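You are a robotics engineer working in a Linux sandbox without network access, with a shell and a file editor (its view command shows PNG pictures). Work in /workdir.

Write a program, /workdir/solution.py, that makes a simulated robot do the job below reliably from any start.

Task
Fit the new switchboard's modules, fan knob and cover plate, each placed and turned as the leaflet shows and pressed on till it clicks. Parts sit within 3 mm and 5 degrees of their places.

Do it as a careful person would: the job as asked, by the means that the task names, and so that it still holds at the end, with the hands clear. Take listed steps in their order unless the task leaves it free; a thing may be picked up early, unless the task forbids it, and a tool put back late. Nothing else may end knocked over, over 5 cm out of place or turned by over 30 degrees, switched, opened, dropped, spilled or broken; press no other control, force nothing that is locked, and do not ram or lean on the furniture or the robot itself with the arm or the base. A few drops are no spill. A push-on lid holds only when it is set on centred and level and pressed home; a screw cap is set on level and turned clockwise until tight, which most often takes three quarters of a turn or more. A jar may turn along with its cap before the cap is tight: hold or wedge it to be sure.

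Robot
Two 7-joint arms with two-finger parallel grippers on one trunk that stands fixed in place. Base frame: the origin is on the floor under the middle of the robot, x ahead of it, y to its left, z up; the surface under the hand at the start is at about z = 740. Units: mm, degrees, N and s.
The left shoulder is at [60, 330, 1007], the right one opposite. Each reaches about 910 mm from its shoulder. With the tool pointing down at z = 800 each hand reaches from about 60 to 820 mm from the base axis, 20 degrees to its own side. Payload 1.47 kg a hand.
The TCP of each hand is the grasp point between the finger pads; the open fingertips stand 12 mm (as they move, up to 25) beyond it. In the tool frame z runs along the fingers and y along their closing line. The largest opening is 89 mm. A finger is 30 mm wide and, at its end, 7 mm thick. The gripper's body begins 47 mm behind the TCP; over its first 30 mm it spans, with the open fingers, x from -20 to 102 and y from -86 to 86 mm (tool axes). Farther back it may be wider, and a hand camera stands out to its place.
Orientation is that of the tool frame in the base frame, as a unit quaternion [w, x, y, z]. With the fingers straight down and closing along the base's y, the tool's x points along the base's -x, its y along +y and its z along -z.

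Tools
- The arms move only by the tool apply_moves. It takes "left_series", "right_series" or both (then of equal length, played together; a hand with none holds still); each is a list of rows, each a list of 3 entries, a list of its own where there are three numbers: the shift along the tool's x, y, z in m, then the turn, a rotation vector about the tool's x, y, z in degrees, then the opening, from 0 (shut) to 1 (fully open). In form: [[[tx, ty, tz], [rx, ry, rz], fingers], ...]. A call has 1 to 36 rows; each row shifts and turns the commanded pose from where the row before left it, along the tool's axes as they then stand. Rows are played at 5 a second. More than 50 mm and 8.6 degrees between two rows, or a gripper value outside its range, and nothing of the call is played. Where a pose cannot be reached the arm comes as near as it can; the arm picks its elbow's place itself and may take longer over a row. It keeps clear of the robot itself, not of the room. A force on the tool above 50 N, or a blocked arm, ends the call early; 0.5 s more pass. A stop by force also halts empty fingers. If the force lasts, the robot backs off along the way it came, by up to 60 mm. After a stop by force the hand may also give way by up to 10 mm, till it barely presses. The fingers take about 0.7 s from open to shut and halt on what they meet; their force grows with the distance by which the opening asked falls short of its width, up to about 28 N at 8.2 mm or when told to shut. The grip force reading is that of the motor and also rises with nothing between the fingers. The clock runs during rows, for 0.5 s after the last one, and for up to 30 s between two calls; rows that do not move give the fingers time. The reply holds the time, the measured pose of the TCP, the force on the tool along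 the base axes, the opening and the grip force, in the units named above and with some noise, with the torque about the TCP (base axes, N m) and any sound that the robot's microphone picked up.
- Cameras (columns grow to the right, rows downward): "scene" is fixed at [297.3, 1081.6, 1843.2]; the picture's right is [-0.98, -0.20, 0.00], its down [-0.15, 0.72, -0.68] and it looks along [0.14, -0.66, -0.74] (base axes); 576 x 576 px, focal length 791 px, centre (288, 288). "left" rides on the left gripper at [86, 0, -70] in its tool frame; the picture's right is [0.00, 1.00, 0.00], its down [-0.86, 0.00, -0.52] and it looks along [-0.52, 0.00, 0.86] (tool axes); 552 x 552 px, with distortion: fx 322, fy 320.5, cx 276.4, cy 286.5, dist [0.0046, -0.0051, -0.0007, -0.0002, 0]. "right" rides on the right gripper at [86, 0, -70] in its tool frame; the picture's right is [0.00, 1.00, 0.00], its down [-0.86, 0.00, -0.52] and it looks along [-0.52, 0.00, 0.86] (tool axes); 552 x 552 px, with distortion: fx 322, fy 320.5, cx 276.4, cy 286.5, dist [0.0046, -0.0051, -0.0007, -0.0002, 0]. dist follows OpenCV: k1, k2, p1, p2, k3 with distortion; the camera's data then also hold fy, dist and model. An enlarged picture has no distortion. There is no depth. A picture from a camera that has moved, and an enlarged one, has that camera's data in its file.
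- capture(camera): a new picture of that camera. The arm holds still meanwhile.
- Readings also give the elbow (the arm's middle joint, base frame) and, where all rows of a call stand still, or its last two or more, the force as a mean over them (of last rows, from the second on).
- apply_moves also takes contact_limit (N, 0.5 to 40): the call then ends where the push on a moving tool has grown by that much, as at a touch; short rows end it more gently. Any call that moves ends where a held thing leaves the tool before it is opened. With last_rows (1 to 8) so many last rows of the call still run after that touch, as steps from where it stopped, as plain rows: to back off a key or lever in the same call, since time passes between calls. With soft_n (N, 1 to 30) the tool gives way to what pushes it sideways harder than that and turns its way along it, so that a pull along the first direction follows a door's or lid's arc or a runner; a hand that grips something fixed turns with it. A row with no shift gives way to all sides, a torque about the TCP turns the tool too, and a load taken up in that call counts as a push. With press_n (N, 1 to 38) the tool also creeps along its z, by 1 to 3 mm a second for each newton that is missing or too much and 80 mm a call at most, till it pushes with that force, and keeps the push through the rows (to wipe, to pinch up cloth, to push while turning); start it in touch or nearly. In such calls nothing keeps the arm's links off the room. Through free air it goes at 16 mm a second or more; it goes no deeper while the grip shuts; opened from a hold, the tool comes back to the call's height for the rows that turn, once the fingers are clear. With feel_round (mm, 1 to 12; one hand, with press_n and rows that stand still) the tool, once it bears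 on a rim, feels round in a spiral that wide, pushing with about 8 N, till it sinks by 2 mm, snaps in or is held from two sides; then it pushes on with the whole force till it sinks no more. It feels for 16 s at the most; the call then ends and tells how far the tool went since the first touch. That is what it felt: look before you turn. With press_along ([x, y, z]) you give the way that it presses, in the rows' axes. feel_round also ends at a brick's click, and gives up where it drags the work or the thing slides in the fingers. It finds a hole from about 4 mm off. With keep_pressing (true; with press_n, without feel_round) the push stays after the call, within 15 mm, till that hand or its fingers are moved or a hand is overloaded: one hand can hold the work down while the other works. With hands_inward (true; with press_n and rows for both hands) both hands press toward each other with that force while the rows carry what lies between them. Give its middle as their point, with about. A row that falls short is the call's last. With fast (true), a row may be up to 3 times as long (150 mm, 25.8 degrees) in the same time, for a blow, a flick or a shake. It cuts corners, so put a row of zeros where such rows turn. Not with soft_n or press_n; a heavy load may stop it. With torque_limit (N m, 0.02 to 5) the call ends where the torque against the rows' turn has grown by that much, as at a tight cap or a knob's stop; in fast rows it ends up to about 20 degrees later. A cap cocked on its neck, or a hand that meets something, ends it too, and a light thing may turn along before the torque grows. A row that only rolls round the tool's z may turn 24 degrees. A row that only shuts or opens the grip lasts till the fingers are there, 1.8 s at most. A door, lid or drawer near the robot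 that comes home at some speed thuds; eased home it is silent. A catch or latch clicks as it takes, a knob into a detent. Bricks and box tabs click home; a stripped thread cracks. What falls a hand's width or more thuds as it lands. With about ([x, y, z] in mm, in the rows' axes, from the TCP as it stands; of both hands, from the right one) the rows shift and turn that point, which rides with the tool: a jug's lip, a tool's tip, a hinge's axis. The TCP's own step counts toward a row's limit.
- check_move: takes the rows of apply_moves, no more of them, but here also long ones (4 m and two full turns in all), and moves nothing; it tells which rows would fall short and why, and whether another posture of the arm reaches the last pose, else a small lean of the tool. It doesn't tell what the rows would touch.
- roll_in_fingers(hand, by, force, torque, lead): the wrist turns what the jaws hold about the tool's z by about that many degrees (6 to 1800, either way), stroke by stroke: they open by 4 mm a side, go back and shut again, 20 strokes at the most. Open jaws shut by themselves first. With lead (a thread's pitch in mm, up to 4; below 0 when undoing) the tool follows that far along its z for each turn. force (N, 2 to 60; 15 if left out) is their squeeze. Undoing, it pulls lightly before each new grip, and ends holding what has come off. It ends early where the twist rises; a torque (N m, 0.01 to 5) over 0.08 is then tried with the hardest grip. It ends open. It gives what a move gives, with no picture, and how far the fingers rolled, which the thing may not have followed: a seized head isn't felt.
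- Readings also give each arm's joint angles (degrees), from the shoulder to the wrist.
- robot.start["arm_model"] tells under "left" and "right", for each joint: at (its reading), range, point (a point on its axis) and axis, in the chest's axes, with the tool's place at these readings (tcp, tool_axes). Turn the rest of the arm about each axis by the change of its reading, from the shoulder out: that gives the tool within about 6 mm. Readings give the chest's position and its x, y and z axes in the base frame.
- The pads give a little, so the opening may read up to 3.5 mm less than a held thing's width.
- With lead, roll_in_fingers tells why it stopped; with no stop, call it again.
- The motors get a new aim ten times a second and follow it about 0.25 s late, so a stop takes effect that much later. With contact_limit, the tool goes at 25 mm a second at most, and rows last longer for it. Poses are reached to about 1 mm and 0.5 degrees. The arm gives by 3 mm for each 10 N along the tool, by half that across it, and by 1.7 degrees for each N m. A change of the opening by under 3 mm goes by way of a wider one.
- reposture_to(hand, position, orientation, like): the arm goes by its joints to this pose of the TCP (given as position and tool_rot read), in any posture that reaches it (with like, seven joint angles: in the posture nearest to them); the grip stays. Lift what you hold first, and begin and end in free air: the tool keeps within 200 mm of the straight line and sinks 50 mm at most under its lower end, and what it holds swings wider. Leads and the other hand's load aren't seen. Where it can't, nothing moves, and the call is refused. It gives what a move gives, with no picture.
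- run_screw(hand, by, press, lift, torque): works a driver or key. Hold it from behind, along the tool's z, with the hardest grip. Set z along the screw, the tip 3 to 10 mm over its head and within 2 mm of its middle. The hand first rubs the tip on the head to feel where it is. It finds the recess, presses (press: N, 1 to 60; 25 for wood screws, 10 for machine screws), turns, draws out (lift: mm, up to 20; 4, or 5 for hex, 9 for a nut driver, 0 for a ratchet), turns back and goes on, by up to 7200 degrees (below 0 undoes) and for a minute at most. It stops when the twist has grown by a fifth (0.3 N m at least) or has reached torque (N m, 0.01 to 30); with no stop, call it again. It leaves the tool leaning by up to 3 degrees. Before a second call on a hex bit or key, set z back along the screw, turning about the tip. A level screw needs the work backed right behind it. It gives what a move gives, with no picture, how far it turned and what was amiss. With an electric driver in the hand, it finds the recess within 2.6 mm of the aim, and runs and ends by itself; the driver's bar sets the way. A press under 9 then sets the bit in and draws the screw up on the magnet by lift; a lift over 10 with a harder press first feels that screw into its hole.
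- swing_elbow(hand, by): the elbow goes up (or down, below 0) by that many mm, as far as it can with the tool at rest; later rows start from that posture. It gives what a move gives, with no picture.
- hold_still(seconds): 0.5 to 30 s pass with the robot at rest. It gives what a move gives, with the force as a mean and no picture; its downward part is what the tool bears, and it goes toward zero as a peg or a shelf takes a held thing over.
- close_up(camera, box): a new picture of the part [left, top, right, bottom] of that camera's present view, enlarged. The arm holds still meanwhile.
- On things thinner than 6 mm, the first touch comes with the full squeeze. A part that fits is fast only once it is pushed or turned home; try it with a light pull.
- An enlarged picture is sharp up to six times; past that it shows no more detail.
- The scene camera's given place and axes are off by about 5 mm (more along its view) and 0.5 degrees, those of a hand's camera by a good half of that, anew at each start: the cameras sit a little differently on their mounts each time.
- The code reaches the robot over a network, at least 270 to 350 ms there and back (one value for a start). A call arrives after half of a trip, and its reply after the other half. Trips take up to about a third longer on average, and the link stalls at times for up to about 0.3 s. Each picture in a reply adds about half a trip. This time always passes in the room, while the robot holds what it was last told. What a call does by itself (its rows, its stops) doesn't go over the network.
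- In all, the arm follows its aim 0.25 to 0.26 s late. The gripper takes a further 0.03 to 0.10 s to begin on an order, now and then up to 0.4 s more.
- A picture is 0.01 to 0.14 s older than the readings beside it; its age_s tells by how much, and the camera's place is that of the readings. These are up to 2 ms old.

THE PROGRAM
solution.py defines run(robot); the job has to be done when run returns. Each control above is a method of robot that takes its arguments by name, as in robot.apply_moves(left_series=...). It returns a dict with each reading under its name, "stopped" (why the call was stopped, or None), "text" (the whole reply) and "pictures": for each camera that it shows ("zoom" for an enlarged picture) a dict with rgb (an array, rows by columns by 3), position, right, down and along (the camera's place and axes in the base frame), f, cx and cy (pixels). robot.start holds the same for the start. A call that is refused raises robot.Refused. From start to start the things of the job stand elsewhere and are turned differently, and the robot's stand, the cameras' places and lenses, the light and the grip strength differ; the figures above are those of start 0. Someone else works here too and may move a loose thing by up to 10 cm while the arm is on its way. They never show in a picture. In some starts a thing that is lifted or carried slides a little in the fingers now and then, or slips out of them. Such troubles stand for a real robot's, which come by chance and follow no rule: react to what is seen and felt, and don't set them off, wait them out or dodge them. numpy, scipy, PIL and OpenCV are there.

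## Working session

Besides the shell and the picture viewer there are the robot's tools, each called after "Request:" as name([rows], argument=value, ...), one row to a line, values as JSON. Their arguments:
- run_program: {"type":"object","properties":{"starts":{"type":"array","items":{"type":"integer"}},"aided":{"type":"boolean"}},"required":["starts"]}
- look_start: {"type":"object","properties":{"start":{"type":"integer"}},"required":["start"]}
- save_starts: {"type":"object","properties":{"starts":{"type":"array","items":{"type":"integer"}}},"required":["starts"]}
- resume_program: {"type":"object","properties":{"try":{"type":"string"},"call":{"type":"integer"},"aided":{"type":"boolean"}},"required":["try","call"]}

Start 0 reads:
t: 0.0
left_position: [390.8, 247.8, 1056.2]
left_tool_rot: [0.0, 0.0, 1.0, 0.0]
left_contact_force: [-0.5, -0.1, 1.0]
left_torque: [-0.01, -0.01, 0.0]
left_finger_gap: 88.7
left_finger_force: 0.0
left_joint angles: [35.3, -28.4, -16.7, 127.8, -8.0, 79.7, -158.1]
left_elbow: [-7.7, 395.6, 1288.7]
right_position: [443.7, -131.2, 1058.1]
right_tool_rot: [0.0, 0.0, 1.0, 0.0]
right_contact_force: [-0.8, 0.8, 0.9]
right_torque: [0.0, 0.0, -0.01]
right_finger_gap: 88.7
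right_finger_force: 0.1
right_joint angles: [56.0, -10.3, -26.0, 111.8, -4.6, 77.5, -148.7]
right_elbow: [73.9, -350.8, 1304.9]
chest position: [0.1, -0.1, 1007.0]
chest axes: [[1.0, 0.0, 0.0], [0.0, 1.0, 0.0], [0.0, 0.0, 1.0]]
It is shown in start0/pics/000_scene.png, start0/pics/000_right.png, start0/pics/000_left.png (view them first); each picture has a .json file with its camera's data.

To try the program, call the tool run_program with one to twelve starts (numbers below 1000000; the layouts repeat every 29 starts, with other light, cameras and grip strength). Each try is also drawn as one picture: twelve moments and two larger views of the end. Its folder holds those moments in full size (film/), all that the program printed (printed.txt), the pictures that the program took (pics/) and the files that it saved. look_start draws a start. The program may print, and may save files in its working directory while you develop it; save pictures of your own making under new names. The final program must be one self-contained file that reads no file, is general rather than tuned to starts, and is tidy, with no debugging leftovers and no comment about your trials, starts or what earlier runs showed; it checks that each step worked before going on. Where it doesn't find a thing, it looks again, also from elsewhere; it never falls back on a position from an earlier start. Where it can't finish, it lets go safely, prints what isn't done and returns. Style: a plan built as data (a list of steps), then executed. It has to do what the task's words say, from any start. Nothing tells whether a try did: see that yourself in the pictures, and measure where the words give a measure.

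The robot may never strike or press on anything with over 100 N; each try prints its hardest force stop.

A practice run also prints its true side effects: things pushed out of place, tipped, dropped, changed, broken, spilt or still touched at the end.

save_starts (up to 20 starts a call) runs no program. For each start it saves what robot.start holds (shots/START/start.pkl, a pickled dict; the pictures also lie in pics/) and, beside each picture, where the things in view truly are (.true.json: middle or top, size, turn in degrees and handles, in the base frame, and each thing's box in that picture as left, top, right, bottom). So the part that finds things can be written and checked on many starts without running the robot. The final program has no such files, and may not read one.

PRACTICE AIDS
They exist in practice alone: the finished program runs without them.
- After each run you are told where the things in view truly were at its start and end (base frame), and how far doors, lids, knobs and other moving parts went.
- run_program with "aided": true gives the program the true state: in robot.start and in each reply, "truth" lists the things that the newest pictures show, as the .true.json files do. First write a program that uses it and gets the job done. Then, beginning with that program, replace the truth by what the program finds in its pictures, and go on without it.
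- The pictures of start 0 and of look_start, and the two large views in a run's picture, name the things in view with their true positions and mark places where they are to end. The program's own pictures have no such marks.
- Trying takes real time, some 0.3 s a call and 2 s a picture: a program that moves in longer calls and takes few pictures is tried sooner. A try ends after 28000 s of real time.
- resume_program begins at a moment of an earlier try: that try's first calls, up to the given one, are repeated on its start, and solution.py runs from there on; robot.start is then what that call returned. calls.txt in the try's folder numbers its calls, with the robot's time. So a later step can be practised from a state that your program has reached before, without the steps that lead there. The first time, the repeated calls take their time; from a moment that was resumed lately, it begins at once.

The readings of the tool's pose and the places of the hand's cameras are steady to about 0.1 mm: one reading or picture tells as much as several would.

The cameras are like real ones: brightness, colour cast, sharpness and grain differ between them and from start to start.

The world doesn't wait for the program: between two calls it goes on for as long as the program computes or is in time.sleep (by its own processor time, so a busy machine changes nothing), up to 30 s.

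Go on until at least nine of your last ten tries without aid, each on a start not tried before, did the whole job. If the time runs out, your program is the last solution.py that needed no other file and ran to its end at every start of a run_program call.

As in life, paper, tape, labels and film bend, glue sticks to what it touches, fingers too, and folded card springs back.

```bash
cd /workdir; ls -laR . | head -50; for f in start0/pics/*.json; do echo $f; cat $f; echo; done; nproc; free -g; python3 -c "import cv2, numpy, scipy; print(cv2.__version__, numpy.__version__, scipy.__version__)"
```

```text
.:
total 16
drwxr-xr-x  4 agent agent 4096 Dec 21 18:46 .
drwxr-xr-x 22 root  root  4096 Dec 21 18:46 ..
drwxr-xr-x  2 agent agent 4096 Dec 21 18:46 pics
drwxr-xr-x  3 agent agent 4096 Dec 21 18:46 start0

./pics:
total 8
drwxr-xr-x 2 agent agent 4096 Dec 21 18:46 .
drwxr-xr-x 4 agent agent 4096 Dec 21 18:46 ..

./start0:
total 12
drwxr-xr-x 3 agent agent 4096 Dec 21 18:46 .
drwxr-xr-x 4 agent agent 4096 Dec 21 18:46 ..
drwxr-xr-x 2 agent agent 4096 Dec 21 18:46 pics

./start0/pics:
total 1160
drwxr-xr-x 2 agent agent   4096 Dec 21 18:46 .
drwxr-xr-x 3 agent agent   4096 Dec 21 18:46 ..
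-rw-r--r-- 1 agent agent    275 Jan  1  1970 000_left.json
-rw-r--r-- 1 agent agent 355980 Jan  1  1970 000_left.png
-rw-r--r-- 1 agent agent    276 Jan  1  1970 000_right.json
-rw-r--r-- 1 agent agent 386443 Jan  1  1970 000_right.png
-rw-r--r-- 1 agent agent    198 Jan  1  1970 000_scene.json
-rw-r--r-- 1 agent agent 419582 Jan  1  1970 000_scene.png
start0/pics/000_left.json
{"position": [305.4, 247.2, 1126.4], "right": [0.0006, 1.0, -0.0002], "down": [0.8557, -0.0004, 0.5174], "along": [0.5174, -0.0005, -0.8557], "f": 322.0, "cx": 276.4, "cy": 286.5, "fy": 320.5, "dist": [0.0046, -0.0051, -0.0007, -0.0002, 0], "model": "radial", "age_s": 0.091}
start0/pics/000_right.json
{"position": [358.7, -131.2, 1127.6], "right": [0.0008, 1.0, -0.0001], "down": [0.8557, -0.0007, 0.5175], "along": [0.5175, -0.0005, -0.8557], "f": 322.0, "cx": 276.4, "cy": 286.5, "fy": 320.5, "dist": [0.0046, -0.0051, -0.0007, -0.0002, 0], "model": "radial", "age_s": 0.088}
start0/pics/000_scene.json
{"position": [297.3, 1081.6, 1843.2], "right": [-0.9794, -0.2019, 0.0], "down": [-0.1488, 0.7214, -0.6763], "along": [0.1366, -0.6624, -0.7366], "f": 791.3, "cx": 288.0, "cy": 288.0, "age_s": 0.093}
2
               total        used        free      shared  buff/cache   available
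Mem:               3           0           3           0           0           3
Swap:              0           0           0
4.12.0 2.3.5 1.16.1
```

View /workdir/start0/pics/000_scene.png

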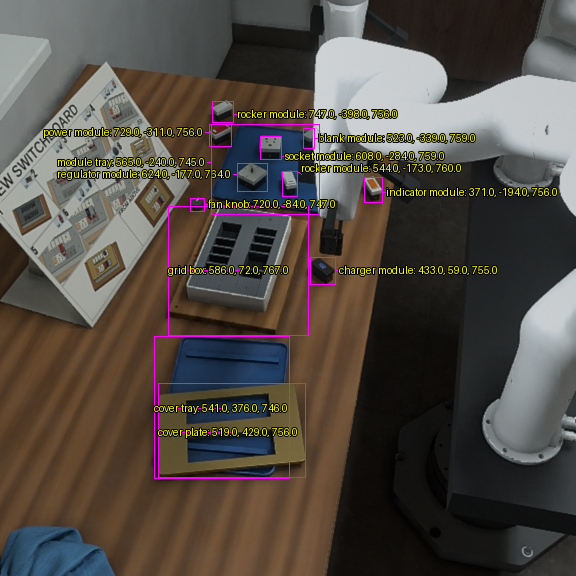

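View /workdir/start0/pics/000_right.png

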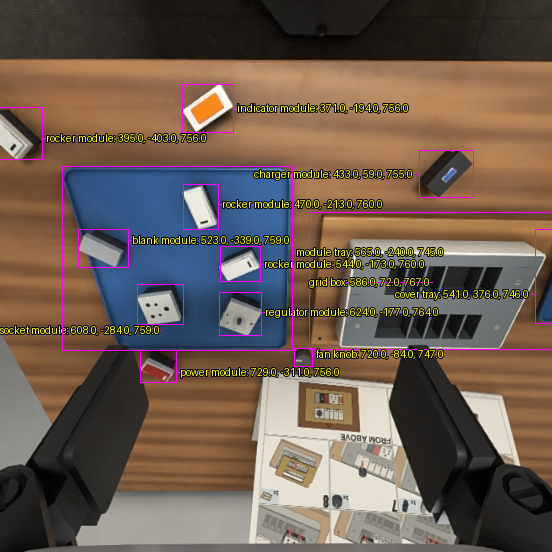

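View /workdir/start0/pics/000_left.png

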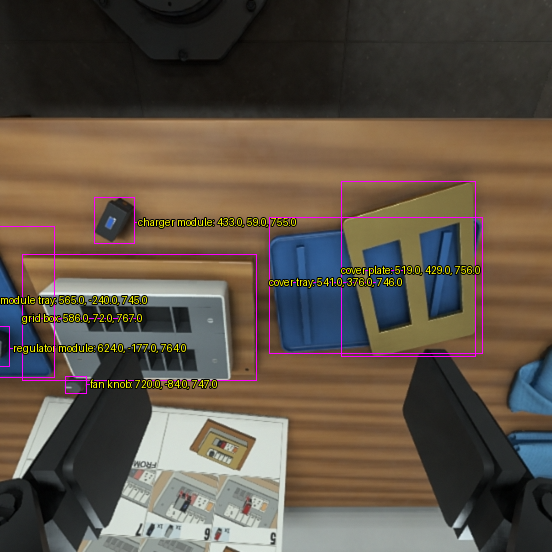

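Request:
save_starts(starts=[0,1,2,3,4,5,6,7,8,9,10,11,12,13,14,15,16,17,18,19])

```text
shots/0: start.pkl, pics/000_scene.true.json, pics/000_right.true.json, pics/000_left.true.json
shots/1: start.pkl, pics/000_scene.true.json, pics/000_right.true.json, pics/000_left.true.json
shots/2: start.pkl, pics/000_scene.true.json, pics/000_right.true.json, pics/000_left.true.json
shots/3: start.pkl, pics/000_scene.true.json, pics/000_right.true.json, pics/000_left.true.json
shots/4: start.pkl, pics/000_scene.true.json, pics/000_right.true.json, pics/000_left.true.json
shots/5: start.pkl, pics/000_scene.true.json, pics/000_right.true.json, pics/000_left.true.json
shots/6: start.pkl, pics/000_scene.true.json, pics/000_right.true.json, pics/000_left.true.json
shots/7: start.pkl, pics/000_scene.true.json, pics/000_right.true.json, pics/000_left.true.json
shots/8: start.pkl, pics/000_scene.true.json, pics/000_right.true.json, pics/000_left.true.json
shots/9: start.pkl, pics/000_scene.true.json, pics/000_right.true.json, pics/000_left.true.json
shots/10: start.pkl, pics/000_scene.true.json, pics/000_right.true.json, pics/000_left.true.json
shots/11: start.pkl, pics/000_scene.true.json, pics/000_right.true.json, pics/000_left.true.json
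shots/12: start.pkl, pics/000_scene.true.json, pics/000_right.true.json, pics/000_left.true.json
shots/13: start.pkl, pics/000_scene.true.json, pics/000_right.true.json, pics/000_left.true.json
shots/14: start.pkl, pics/000_scene.true.json, pics/000_right.true.json, pics/000_left.true.json
shots/15: start.pkl, pics/000_scene.true.json, pics/000_right.true.json, pics/000_left.true.json
shots/16: start.pkl, pics/000_scene.true.json, pics/000_right.true.json, pics/000_left.true.json
shots/17: start.pkl, pics/000_scene.true.json, pics/000_right.true.json, pics/000_left.true.json
shots/18: start.pkl, pics/000_scene.true.json, pics/000_right.true.json, pics/000_left.true.json
shots/19: start.pkl, pics/000_scene.true.json, pics/000_right.true.json, pics/000_left.true.json
```

```bash
cd /workdir; ls -R shots | head -40; cat shots/0/pics/*right*.true.json
```

```text
shots:
0
1
10
11
12
13
14
15
16
17
18
19
2
3
4
5
6
7
8
9

shots/0:
pics
start.pkl

shots/0/pics:
000_left.json
000_left.png
000_left.true.json
000_right.json
000_right.png
000_right.true.json
000_scene.json
000_scene.png
000_scene.true.json

shots/1:
pics
start.pkl
{"time_s": 0.0, "things": [{"name": "grid box", "centre": [586.0, 72.0, 767.0], "size": [290.0, 200.0, 54.0], "yaw": -91.0, "tilt": 0, "foot_top_z": [740.0, 794.0], "box": [309, 212, 562, 349]}, {"name": "rocker module", "centre": [470.0, -213.0, 760.0], "size": [22.0, 45.0, 32.0], "yaw": 107.0, "tilt": 0, "foot_top_z": [744.0, 776.0], "box": [183, 184, 218, 229]}, {"name": "rocker module", "centre": [395.0, -403.0, 756.0], "size": [22.0, 45.0, 32.0], "yaw": 128.0, "tilt": 0, "foot_top_z": [740.0, 772.0], "box": [-14, 107, 42, 159]}, {"name": "rocker module", "centre": [544.0, -173.0, 760.0], "size": [22.0, 45.0, 32.0], "yaw": -155.0, "tilt": 0, "foot_top_z":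 [744.0, 776.0], "box": [220, 246, 260, 281]}, {"name": "rocker module", "centre": [747.0, -398.0, 756.0], "size": [22.0, 45.0, 32.0], "yaw": -40.0, "tilt": 0, "foot_top_z": [740.0, 772.0]}, {"name": "regulator module", "centre": [624.0, -177.0, 764.0], "size": [44.0, 45.0, 40.0], "yaw": -26.0, "tilt": 0, "foot_top_z": [744.0, 784.0], "box": [219, 292, 261, 335]}, {"name": "indicator module", "centre": [371.0, -194.0, 756.0], "size": [22.0, 45.0, 32.0], "yaw": 30.0, "tilt": 0, "foot_top_z": [740.0, 772.0], "box": [182, 84, 233, 132]}, {"name": "socket module", "centre": [608.0, -284.0, 759.0], "size": [44.0, 45.0, 30.0], "yaw": 9.0, "tilt": 0, "foot_top_z": [744.0, 773.0], "box": [137, 284, 183, 324]}, {"name": "power module", "centre": [729.0, -311.0, 756.0], "size": [22.0, 45.0, 32.0], "yaw": 142.0, "tilt": 0, "foot_top_z": [740.0, 772.0], "box": [140, 350, 176, 382]}, {"name": "charger module", "centre": [433.0, 59.0, 755.0], "size": [22.0, 45.0, 30.0], "yaw": -126.0, "tilt": 0, "foot_top_z": [740.0, 769.0], "box": [419, 150, 473, 197]}, {"name": "blank module", "centre": [523.0, -339.0, 759.0], "size": [22.0, 45.0, 30.0], "yaw": 149.0, "tilt": 0, "foot_top_z": [744.0, 773.0], "box": [78, 229, 128, 267]}, {"name": "fan knob", "centre": [720.0, -84.0, 747.0], "size": [27.0, 27.0, 15.0], "yaw": 173.0, "tilt": 0, "foot_top_z": [740.0, 755.0], "box": [294, 348, 312, 366]}, {"name": "cover plate", "centre": [519.0, 429.0, 756.0], "size": [225.0, 147.0, 8.0], "yaw": -162.0, "tilt": 0, "foot_top_z": [751.0, 760.0]}, {"name": "module tray", "centre": [565.0, -240.0, 745.0], "size": [260.0, 270.0, 11.0], "yaw": -90.0, "tilt": 0, "foot_top_z": [740.0, 751.0], "box": [62, 166, 292, 350]}, {"name": "cover tray", "centre": [541.0, 376.0, 746.0], "size": [260.0, 190.0, 12.0], "yaw":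 -84.0, "tilt": 0, "foot_top_z": [740.0, 752.0], "box": [535, 229, 567, 323]}]}
```

Request:
save_starts(starts=[20,21,22,23,24,25,26,27,28])

```text
shots/20: start.pkl, pics/000_scene.true.json, pics/000_right.true.json, pics/000_left.true.json
shots/21: start.pkl, pics/000_scene.true.json, pics/000_right.true.json, pics/000_left.true.json
shots/22: start.pkl, pics/000_scene.true.json, pics/000_right.true.json, pics/000_left.true.json
shots/23: start.pkl, pics/000_scene.true.json, pics/000_right.true.json, pics/000_left.true.json
shots/24: start.pkl, pics/000_scene.true.json, pics/000_right.true.json, pics/000_left.true.json
shots/25: start.pkl, pics/000_scene.true.json, pics/000_right.true.json, pics/000_left.true.json
shots/26: start.pkl, pics/000_scene.true.json, pics/000_right.true.json, pics/000_left.true.json
shots/27: start.pkl, pics/000_scene.true.json, pics/000_right.true.json, pics/000_left.true.json
shots/28: start.pkl, pics/000_scene.true.json, pics/000_right.true.json, pics/000_left.true.json
```

```bash
cd /workdir; cat > dump.py <<'E'
import json,sys,pickle
for s in range(29):
    T={}
    seen=[]
    for c in ['scene','right','left']:
        try: d=json.load(open(f'shots/{s}/pics/000_{c}.true.json'))
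        except: continue
        for t in d['things']:
            k=(t['name'],tuple(t['centre']))
            if k not in T: T[k]=t
    st=pickle.load(open(f'shots/{s}/start.pkl','rb'))
    print('---',s,st['left_position'],st['right_position'],st['chest position'])
    print('  '+'; '.join(f"{t['name'].replace(' module','')} {[int(x) for x in t['centre']]} {int(t['yaw'])}"+(f" tilt{t['tilt']}" if t['tilt'] else '') for k,t in T.items()))
E
python3 dump.py; python3 -c "
import pickle
st=pickle.load(open('shots/0/start.pkl','rb'))
for k,v in st.items():
    if k!='pictures': print(k,v)
print({k:list(v) for k,v in st['pictures'].items()})
"
```

```text
--- 0 [390.8, 247.8, 1056.2] [443.7, -131.2, 1058.1] [0.1, -0.1, 1007.0]
  grid box [586, 72, 767] -91; rocker [470, -213, 760] 107; rocker [395, -403, 756] 128; rocker [544, -173, 760] -155; rocker [747, -398, 756] -40; regulator [624, -177, 764] -26; indicator [371, -194, 756] 30; socket [608, -284, 759] 9; power [729, -311, 756] 142; charger [433, 59, 755] -126; blank [523, -339, 759] 149; fan knob [720, -84, 747] 173; cover plate [519, 429, 756] -162; module tray [565, -240, 745] -90; cover tray [541, 376, 746] -84
--- 1 [348.3, 179.0, 1101.6] [405.8, -222.4, 1061.2] [0.0, 0.1, 1007.1]
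  grid box [696, 124, 767] -91; rocker [856, -196, 756] -111; rocker [772, -122, 760] 98; rocker [676, -408, 756] -113; rocker [534, 124, 756] 86; regulator [820, -389, 760] 107; indicator [593, -165, 760] 81; socket [743, -240, 759] -120; power [683, -109, 760] 179; charger [498, -160, 755] 1; blank [495, 12, 755] -76; fan knob [473, -71, 747] 121; cover plate [611, 429, 756] 33; module tray [665, -190, 745] -90
--- 2 [439.1, 146.8, 1066.3] [424.4, -185.0, 1062.1] [-0.1, 0.1, 1007.0]
  grid box [683, 54, 767] -89; rocker [771, -259, 760] -155; rocker [629, -428, 756] -176; rocker [566, -197, 760] 33; rocker [698, -141, 760] -19; regulator [841, -260, 760] 133; indicator [600, -338, 760] 65; socket [723, -428, 755] -108; power [527, -44, 756] 81; charger [822, -197, 755] 91; blank [484, -238, 755] 67; fan knob [480, -111, 747] -93; cover plate [626, 370, 756] -168; module tray [665, -240, 745] -90
--- 3 [414.2, 206.5, 1095.1] [419.0, -196.7, 1089.6] [-0.1, 0.1, 1007.2]
  grid box [615, 76, 767] -92; rocker [507, -231, 760] -86; rocker [701, -293, 760] 10; rocker [768, -104, 756] -5; rocker [514, -126, 760] -98; regulator [635, -265, 764] 109; indicator [665, -148, 760] -129; socket [792, -299, 755] -7; power [434, -93, 756] 46; charger [442, -230, 755] 9; blank [491, -424, 755] 89; fan knob [603, -431, 747] -80; cover plate [564, 419, 756] 64; module tray [615, -240, 745] -90; cover tray [591, 395, 746] -87
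--- 4 [435.1, 158.1, 1011.4] [469.9, -261.1, 1001.6] [0.0, 0.2, 1007.1]
  grid box [733, 103, 767] -175; rocker [726, -69, 756] -12; rocker [889, -282, 756] 126; rocker [607, -152, 760] 25; rocker [775, -253, 760] -178; regulator [757, -328, 764] -83; indicator [772, -424, 756] 55; socket [682, -468, 755] -75; power [741, -155, 760] -78; charger [531, -198, 755] 169; blank [565, -439, 755] -85; fan knob [538, -297, 747] 17; cover plate [675, 444, 756] 93 tilt1; module tray [715, -240, 745] -90; cover tray [694, 384, 746] -109
--- 5 [432.7, 164.0, 1054.8] [408.9, -216.6, 1031.5] [0.0, -0.0, 1007.0]
  grid box [631, 125, 767] -91; rocker [532, -214, 760] -47; rocker [574, -127, 760] 29; rocker [565, -382, 756] -87; rocker [668, -139, 760] -72; regulator [790, -189, 760] 60; indicator [436, -265, 756] -14; socket [675, -384, 755] 150; power [468, 106, 756] -19; charger [437, -199, 755] -117; blank [472, -47, 755] 125; fan knob [453, -374, 747] -100; cover plate [626, 494, 756] -66; module tray [615, -190, 745] -90
--- 6 [356.1, 162.7, 1093.3] [364.1, -144.3, 1081.5] [0.2, 0.1, 1007.1]
  grid box [606, 111, 767] -4; rocker [488, -77, 756] 153; rocker [605, -412, 756] -116; rocker [716, -239, 760] -6; rocker [528, -456, 756] -80; regulator [638, -338, 764] 91; indicator [606, -205, 760] -122; socket [807, -215, 755] -158; power [767, -62, 756] -175; charger [669, -421, 755] -170; blank [440, -300, 755] -99; fan knob [455, -241, 747] -166; cover plate [558, 390, 756] 148; module tray [615, -240, 745] -90
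--- 7 [429.6, 172.0, 1050.3] [425.6, -182.1, 1058.7] [0.1, -0.0, 1006.9]
  grid box [679, 80, 767] -177; rocker [541, -200, 756] 82; rocker [792, -453, 756] 156; rocker [691, -464, 756] -112; rocker [715, -75, 756] -153; regulator [705, -149, 764] 24; indicator [700, -333, 760] 0; socket [819, -339, 759] 17; power [616, -214, 760] 34; charger [542, -128, 755] -34; blank [795, -253, 759] 150; fan knob [579, -409, 747] 128; cover plate [697, 413, 756] 46; module tray [715, -240, 745] -90; cover tray [686, 373, 746] -115
--- 8 [410.5, 213.9, 1044.7] [378.0, -102.0, 1079.3] [0.1, -0.1, 1007.0]
  grid box [630, 115, 767] -90; rocker [725, -78, 760] -80; rocker [521, -289, 760] -74; rocker [442, -42, 756] 47; rocker [679, -413, 756] -57; regulator [709, -146, 764] 96; indicator [557, -413, 756] 157; socket [528, -165, 759] 75; power [777, -271, 756] 8; charger [486, 47, 755] 36; blank [435, -162, 755] -165; fan knob [485, 161, 747] -152; cover plate [527, 427, 755] 170 tilt1; module tray [615, -190, 745] -90
--- 9 [390.7, 28.7, 1088.8] [443.8, -356.7, 1009.9] [-0.0, 0.3, 1006.9]
  grid box [615, -42, 767] -91; rocker [539, -422, 760] 120; rocker [622, -313, 760] 50; rocker [651, -556, 756] 30; rocker [745, -528, 756] -174; regulator [812, -325, 760] -73; indicator [548, -507, 756] -143; socket [543, -304, 759] -71; power [445, -213, 756] -61; charger [437, -110, 755] -46; blank [705, -395, 759] -174; fan knob [430, -313, 747] 154; cover plate [544, 313, 756] -4; module tray [615, -340, 745] -90
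--- 10 [374.4, 114.6, 1068.5] [408.7, -217.2, 1031.7] [0.0, -0.1, 1006.9]
  grid box [640, 106, 767] -90; rocker [583, -381, 756] -25; rocker [718, -221, 760] -170; rocker [796, -274, 756] 68; rocker [610, -281, 760] 72; regulator [689, -91, 764] 72; indicator [444, -241, 756] 78; socket [652, -388, 755] 53; power [483, 28, 756] 25; charger [537, -253, 759] 10; blank [449, -177, 755] -14; fan knob [493, 162, 747] 55; cover plate [602, 444, 756] 7; module tray [615, -190, 745] -90
--- 11 [416.8, 201.1, 1030.5] [444.6, -128.4, 997.5] [0.0, 0.1, 1006.9]
  grid box [696, 118, 767] -92; rocker [700, -378, 756] -55; rocker [524, -32, 756] -93; rocker [739, -273, 760] 110; rocker [605, -85, 760] 172; regulator [586, -251, 764] -122; indicator [841, -165, 756] -128; socket [792, -394, 755] -43; power [476, -208, 756] -73; charger [492, 123, 755] 142; blank [499, -368, 755] -78; fan knob [737, -118, 751] -152; cover plate [715, 513, 756] -165 tilt1; module tray [665, -190, 745] -90
--- 12 [414.0, 206.8, 1087.2] [429.4, -172.8, 1007.9] [-0.1, 0.0, 1007.1]
  grid box [640, 17, 767] -87; rocker [487, -11, 756] 5; rocker [542, -334, 760] 62; rocker [528, -273, 760] 96; rocker [708, -346, 760] -58; regulator [782, -297, 760] 62; indicator [486, -100, 756] 37; socket [664, -509, 755] 142; power [583, -254, 760] 179; charger [449, -175, 755] -2; blank [441, -341, 755] 134; fan knob [542, -205, 751] 23; cover plate [616, 395, 754] -101 tilt3; module tray [615, -290, 745] -90; cover tray [603, 356, 746] -105
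--- 13 [447.6, 117.7, 1020.0] [519.7, -324.2, 1031.9] [-0.0, 0.1, 1007.2]
  grid box [693, 14, 767] -88; rocker [509, -124, 756] -117; rocker [612, -479, 756] 19; rocker [482, -285, 756] 53; rocker [724, -379, 760] 35; regulator [688, -210, 764] -82; indicator [835, -341, 756] 112; socket [595, -318, 759] 154; power [528, -28, 756] 20; charger [733, -317, 759] 0; blank [500, -438, 755] -146; fan knob [842, -255, 747] 45; cover plate [597, 355, 756] -173; module tray [665, -290, 745] -90; cover tray [625, 328, 746] -91
--- 14 [440.0, 143.0, 1016.3] [413.4, -208.0, 1018.7] [0.3, 0.1, 1006.8]
  grid box [630, 65, 767] -90; rocker [684, -290, 760] -47; rocker [485, 35, 756] 12; rocker [708, -130, 760] 96; rocker [805, -215, 756] 158; regulator [493, -434, 760] -125; indicator [681, -399, 756] -50; socket [432, -178, 755] -111; power [726, -229, 760] 96; charger [664, -460, 755] -150; blank [633, -198, 759] 151; fan knob [788, 174, 747] -49; cover plate [654, 337, 756] -155; module tray [615, -240, 745] -90; cover tray [620, 370, 746] -90
--- 15 [436.6, 228.9, 1005.6] [408.2, -218.2, 1101.5] [-0.1, 0.1, 1007.0]
  grid box [690, 71, 767] -88; rocker [486, -179, 756] -53; rocker [508, -443, 756] 13; rocker [526, -6, 756] 44; rocker [608, -435, 756] -58; regulator [837, -229, 760] -122; indicator [772, -253, 760] -11; socket [486, -315, 755] -60; power [698, -148, 760] 31; charger [695, -308, 759] 56; blank [745, -438, 755] -159; fan knob [861, -400, 747] -70; cover plate [588, 432, 756] 38; cover tray [637, 400, 746] -82; module tray [665, -240, 745] -90
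--- 16 [414.3, 206.2, 1069.7] [426.7, -179.0, 1022.5] [0.1, -0.0, 1007.1]
  grid box [610, 153, 767] 19; rocker [610, -82, 760] -117; rocker [425, -176, 756] -34; rocker [726, -340, 756] 54; rocker [691, -63, 760] 79; regulator [786, -108, 760] -143; indicator [582, -354, 756] -138; socket [658, -174, 759] 168; power [413, -105, 756] 5; charger [559, -168, 759] -38; blank [466, -321, 755] 112; fan knob [662, -236, 751] 57; cover plate [579, 524, 756] -18; module tray [615, -140, 745] -90; cover tray [562, 452, 746] -91
--- 17 [441.8, 139.0, 1051.0] [321.7, -633.4, 1038.1] [0.0, -0.0, 1007.0]
  grid box [667, 65, 767] -96; rocker [487, 111, 756] 61; rocker [620, -277, 760] 75; rocker [772, -432, 756] -178; rocker [483, -222, 756] -12; regulator [740, -214, 764] -116; indicator [588, -461, 756] -159; socket [776, -317, 759] -90; power [673, -410, 756] 29; charger [642, -124, 759] 85; blank [843, -417, 755] 149; fan knob [508, -315, 747] 95; cover plate [630, 451, 756] -72 tilt1
--- 18 [476.3, 304.7, 992.1] [481.5, -627.9, 1005.9] [-0.1, 0.0, 1007.0]
  grid box [644, 161, 767] -90; rocker [524, -361, 756] -43; rocker [685, -181, 760] 15; rocker [532, -178, 760] 152; rocker [460, 36, 756] -16; regulator [704, -74, 764] -47; indicator [416, -67, 756] -169; socket [547, -48, 759] -173; power [782, -269, 751] -167 tilt85; charger [789, -138, 755] 104; blank [738, -347, 755] -139; fan knob [810, -216, 747] 96; cover plate [533, 541, 756] 28; cover tray [569, 517, 746] -65
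--- 19 [431.2, 168.0, 1073.4] [455.9, -236.3, 1017.3] [0.0, 0.1, 1007.0]
  grid box [673, 16, 767] -90; rocker [821, -148, 756] -152; rocker [687, -383, 760] -141; rocker [483, -207, 756] -139; rocker [816, -54, 756] -31; regulator [759, -240, 764] -59; indicator [581, -526, 756] 140; socket [720, -499, 755] -20; power [654, -210, 760] 129; charger [513, -25, 755] -142; blank [481, -448, 755] -18; fan knob [520, -102, 747] 63; cover plate [652, 307, 756] 174; module tray [665, -290, 745] -90; cover tray [665, 341, 746] -79
--- 20 [418.3, 197.9, 1013.5] [371.7, -123.5, 1088.2] [0.0, -0.1, 1007.1]
  grid box [683, 118, 767] -2; rocker [679, -57, 756] -134; rocker [486, -348, 756] 94; rocker [489, -146, 756] 55; rocker [594, -36, 756] -20; regulator [619, -150, 764] 163; indicator [847, -416, 756] 128; socket [723, -268, 759] 65; power [838, -252, 756] 144; charger [710, -157, 759] -23; blank [721, -426, 755] 154; fan knob [519, -17, 747] 7; cover plate [595, 446, 756] 151; cover tray [646, 397, 746] -97
--- 21 [379.1, 97.6, 1065.2] [401.6, -230.1, 1049.7] [-0.0, 0.1, 1007.0]
  grid box [693, 12, 767] -90; rocker [472, 23, 756] -155; rocker [643, -449, 756] 53; rocker [484, -142, 756] 29; rocker [703, -289, 760] -69; regulator [552, -478, 760] -15; indicator [469, -239, 756] -156; socket [845, -251, 755] 123; power [607, -327, 760] 104; charger [600, -233, 759] -21; blank [552, -311, 759] 162; fan knob [781, -354, 751] 106; cover plate [647, 393, 756] 177; module tray [665, -290, 745] -90
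--- 22 [438.6, 147.9, 1053.1] [420.2, -329.3, 1054.0] [-0.0, 0.0, 1007.0]
  grid box [638, 18, 767] -91; rocker [780, -80, 756] -164; rocker [447, -89, 756] 62; rocker [620, -376, 760] -161; rocker [433, -428, 756] 61; regulator [699, -200, 764] -94; indicator [771, -444, 756] -80; socket [616, -485, 755] -95; power [688, -267, 760] -139; charger [789, -279, 755] -136; blank [519, -206, 759] -173; fan knob [440, -167, 747] -17; cover plate [581, 354, 756] 169; module tray [615, -290, 745] -90; cover tray [559, 316, 746] -89
--- 23 [405.3, 223.5, 1048.5] [442.6, -134.7, 1047.0] [-0.1, 0.0, 1007.0]
  grid box [510, 126, 767] 9; rocker [496, -89, 760] -91; rocker [384, -63, 756] -37; rocker [740, -129, 756] 20; rocker [600, -358, 756] -179; regulator [669, -50, 764] -94; indicator [565, -120, 760] -172; socket [563, -196, 759] 168; power [522, -354, 756] 75; charger [444, -310, 755] -2; blank [385, -234, 755] 55; fan knob [640, -131, 751] 45; cover plate [556, 576, 756] -53; module tray [585, -140, 745] -90
--- 24 [414.7, 205.8, 1070.8] [434.7, -239.0, 1083.0] [0.1, -0.1, 1007.0]
  grid box [692, 5, 767] -88; rocker [853, -450, 756] 11; rocker [727, -322, 760] -176; rocker [591, -258, 760] -127; rocker [766, -224, 760] 91; regulator [524, 45, 760] 151; indicator [482, -85, 756] 118; socket [488, -387, 755] -177; power [631, -374, 760] 165; charger [459, -13, 755] -2; blank [483, -473, 755] 130; fan knob [569, -467, 747] -13; cover plate [631, 289, 756] 31; module tray [665, -290, 745] -90; cover tray [671, 341, 746] -77
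--- 25 [357.9, 158.4, 1087.2] [419.6, -195.2, 1068.7] [-0.0, 0.0, 1007.2]
  grid box [655, 91, 767] -170; rocker [641, -156, 760] -68; rocker [628, -388, 756] 122; rocker [543, -72, 756] 85; rocker [560, -258, 760] -8; regulator [650, -227, 764] 158; indicator [703, -282, 760] 1; socket [647, -294, 759] 88; power [617, -92, 756] 62; charger [763, -283, 759] -146; blank [494, -337, 755] 7; fan knob [829, -147, 747] -116; cover plate [706, 357, 755] 5; module tray [665, -240, 745] -90
--- 26 [381.8, 87.5, 1101.9] [384.4, -257.4, 1098.9] [-0.1, 0.1, 1007.1]
  grid box [665, -38, 767] 92; rocker [790, -299, 756] -8; rocker [427, -109, 756] 134; rocker [437, -173, 756] 130; rocker [628, -311, 760] -5; regulator [699, -250, 764] -94; indicator [521, -540, 756] 85; socket [616, -421, 759] -160; power [477, -20, 756] 8; charger [510, -368, 759] -90; blank [791, -425, 755] 106; fan knob [447, -320, 747] 36; cover plate [574, 252, 755] 173 tilt1; module tray [615, -340, 745] -90
--- 27 [404.3, 225.0, 1057.2] [542.7, -269.0, 993.8] [-0.1, -0.1, 1007.1]
  grid box [579, 57, 767] -89; rocker [385, 27, 756] -85; rocker [667, -474, 756] 23; rocker [502, -424, 756] -85; rocker [681, -231, 760] -175; regulator [622, -191, 764] -37; indicator [539, -217, 760] -173; socket [506, -149, 759] 174; power [626, -259, 760] 129; charger [425, 130, 755] 12; blank [390, -266, 755] 140; fan knob [738, -74, 747] 71; cover plate [509, 454, 756] -89; module tray [565, -240, 745] -90; cover tray [491, 362, 746] -85
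--- 28 [432.4, 164.5, 1030.3] [357.3, -598.6, 1073.1] [-0.1, 0.0, 1007.1]
  grid box [478, 115, 767] 84; rocker [467, -198, 760] -112; rocker [581, -107, 760] -71; rocker [390, -135, 756] -96; rocker [713, 53, 756] 59; regulator [582, -263, 764] 18; indicator [748, -338, 756] 53; socket [506, -133, 759] 24; power [738, -144, 756] 9; charger [655, -209, 759] -172; blank [444, -368, 755] -172; fan knob [533, -364, 747] 54; cover plate [602, 502, 756] 128; cover tray [528, 443, 746] -97
stopped None
text t: 0.0
left_position: [390.8, 247.8, 1056.2]
left_tool_rot: [0.0, 0.0, 1.0, 0.0]
left_contact_force: [-0.5, -0.1, 1.0]
left_torque: [-0.01, -0.01, 0.0]
left_finger_gap: 88.7
left_finger_force: 0.0
left_joint angles: [35.3, -28.4, -16.7, 127.8, -8.0, 79.7, -158.1]
left_elbow: [-7.7, 395.6, 1288.7]
right_position: [443.7, -131.2, 1058.1]
right_tool_rot: [0.0, 0.0, 1.0, 0.0]
right_contact_force: [-0.8, 0.8, 0.9]
right_torque: [0.0, 0.0, -0.01]
right_finger_gap: 88.7
right_finger_force: 0.1
right_joint angles: [56.0, -10.3, -26.0, 111.8, -4.6, 77.5, -148.7]
right_elbow: [73.9, -350.8, 1304.9]
chest position: [0.1, -0.1, 1007.0]
chest axes: [[1.0, 0.0, 0.0], [0.0, 1.0, 0.0], [0.0, 0.0, 1.0]]
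t 0.0
left_position [390.8, 247.8, 1056.2]
left_tool_rot [0.0, 0.0, 1.0, 0.0]
left_contact_force [-0.5, -0.1, 1.0]
left_torque [-0.01, -0.01, 0.0]
left_finger_gap 88.7
left_finger_force 0.0
left_joint angles [35.3, -28.4, -16.7, 127.8, -8.0, 79.7, -158.1]
left_elbow [-7.7, 395.6, 1288.7]
right_position [443.7, -131.2, 1058.1]
right_tool_rot [0.0, 0.0, 1.0, 0.0]
right_contact_force [-0.8, 0.8, 0.9]
right_torque [0.0, 0.0, -0.01]
right_finger_gap 88.7
right_finger_force 0.1
right_joint angles [56.0, -10.3, -26.0, 111.8, -4.6, 77.5, -148.7]
right_elbow [73.9, -350.8, 1304.9]
chest position [0.1, -0.1, 1007.0]
chest axes [[1.0, 0.0, 0.0], [0.0, 1.0, 0.0], [0.0, 0.0, 1.0]]
arm_model {'left': {'at': [35.27, -28.38, -16.67, 127.76, -7.96, 79.7, -158.06], 'range': [[-175.0, 175.0], [-116.0, 118.0], [-175.0, 175.0], [-3.0, 181.0], [-175.0, 175.0], [-95.0, 178.0], [-175.0, 175.0]], 'point': [[60.0, 330.0, 0.0], [60.0, 330.0, 0.0], [-53.7, 410.4, 257.8], [-8.9, 397.1, 281.7], [320.4, 276.1, 296.0], [320.4, 276.1, 296.0], [390.9, 247.7, 199.0]], 'axis': [[0.0, 0.0, -1.0], [0.5774, 0.8165, 0.0], [0.3881, -0.2744, -0.8798], [0.347, 0.9279, -0.1363], [-0.9127, 0.3676, 0.1788], [0.3736, 0.9276, 0.0], [0.0, 0.0, 1.0]], 'slides': [False, False, False, False, False, False, False], 'tcp': [390.9, 247.7, 49.2], 'tool_axes': [[-1.0, -0.0001, 0.0], [-0.0001, 1.0, 0.0], [0.0, 0.0, -1.0]]}, 'right': {'at': [55.99, -10.31, -26.03, 111.83, -4.61, 77.49, -148.68], 'range': [[-175.0, 175.0], [-116.0, 118.0], [-175.0, 175.0], [-3.0, 181.0], [-175.0, 175.0], [-95.0, 178.0], [-175.0, 175.0]], 'point': [[60.0, -330.0, 0.0], [60.0, -330.0, 0.0], [30.7, -373.5, 288.3], [75.7, -347.9, 296.7], [378.9, -170.7, 297.9], [378.9, -170.7, 297.9], [443.8, -131.2, 200.9]], 'axis': [[0.0, 0.0, 1.0], [-0.8289, 0.5594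, 0.0], [-0.1001, -0.1483, 0.9839], [-0.5033, 0.8606, 0.0785], [0.834, 0.5075, -0.2166], [-0.5198, 0.8543, 0.0001], [0.0, 0.0001, -1.0]], 'slides': [False, False, False, False, False, False, False], 'tcp': [443.8, -131.2, 51.1], 'tool_axes': [[-1.0, 0.0, 0.0], [0.0, 1.0, 0.0001], [0.0, 0.0001, -1.0]]}}
{'scene': ['position', 'right', 'down', 'along', 'f', 'cx', 'cy', 'age_s', 'rgb'], 'right': ['position', 'right', 'down', 'along', 'f', 'cx', 'cy', 'fy', 'dist', 'model', 'age_s', 'rgb'], 'left': ['position', 'right', 'down', 'along', 'f', 'cx', 'cy', 'fy', 'dist', 'model', 'age_s', 'rgb']}
```

```bash
cd /workdir; mkdir -p tmp; cat > mont.py <<'E'
import sys,cv2,numpy as np
def mont(files,out,cols=3,size=None,labels=None):
    ims=[]
    for i,f in enumerate(files):
        im=cv2.imread(f) if isinstance(f,str) else f.copy()
        if size: im=cv2.resize(im,size,interpolation=cv2.INTER_AREA if im.shape[1]>size[0] else cv2.INTER_CUBIC)
        if labels: cv2.putText(im,str(labels[i]),(4,16),cv2.FONT_HERSHEY_SIMPLEX,0.55,(0,255,255),2)
        ims.append(im)
    h=max(i.shape[0] for i in ims); w=max(i.shape[1] for i in ims)
    rows=(len(ims)+cols-1)//cols
    M=np.zeros((rows*h,cols*w,3),np.uint8)
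    for i,im in enumerate(ims):
        r,c=divmod(i,cols); M[r*h:r*h+im.shape[0],c*w:c*w+im.shape[1]]=im
    cv2.imwrite(out,M)
if __name__=='__main__':
    mont(sys.argv[4:],sys.argv[1],int(sys.argv[2]),(int(sys.argv[3]),)*2 if int(sys.argv[3]) else None,[f.split('/')[-1][:-4] for f in sys.argv[4:]])
E
python3 -c "
from mont import *
for k in range(3):
    S=range(k*10,min(29,k*10+10))
    mont([f'shots/{s}/pics/000_scene.png' for s in S],f'tmp/sc{k}.png',4,(480,480),list(S))
"
```

```text
(no output)
```

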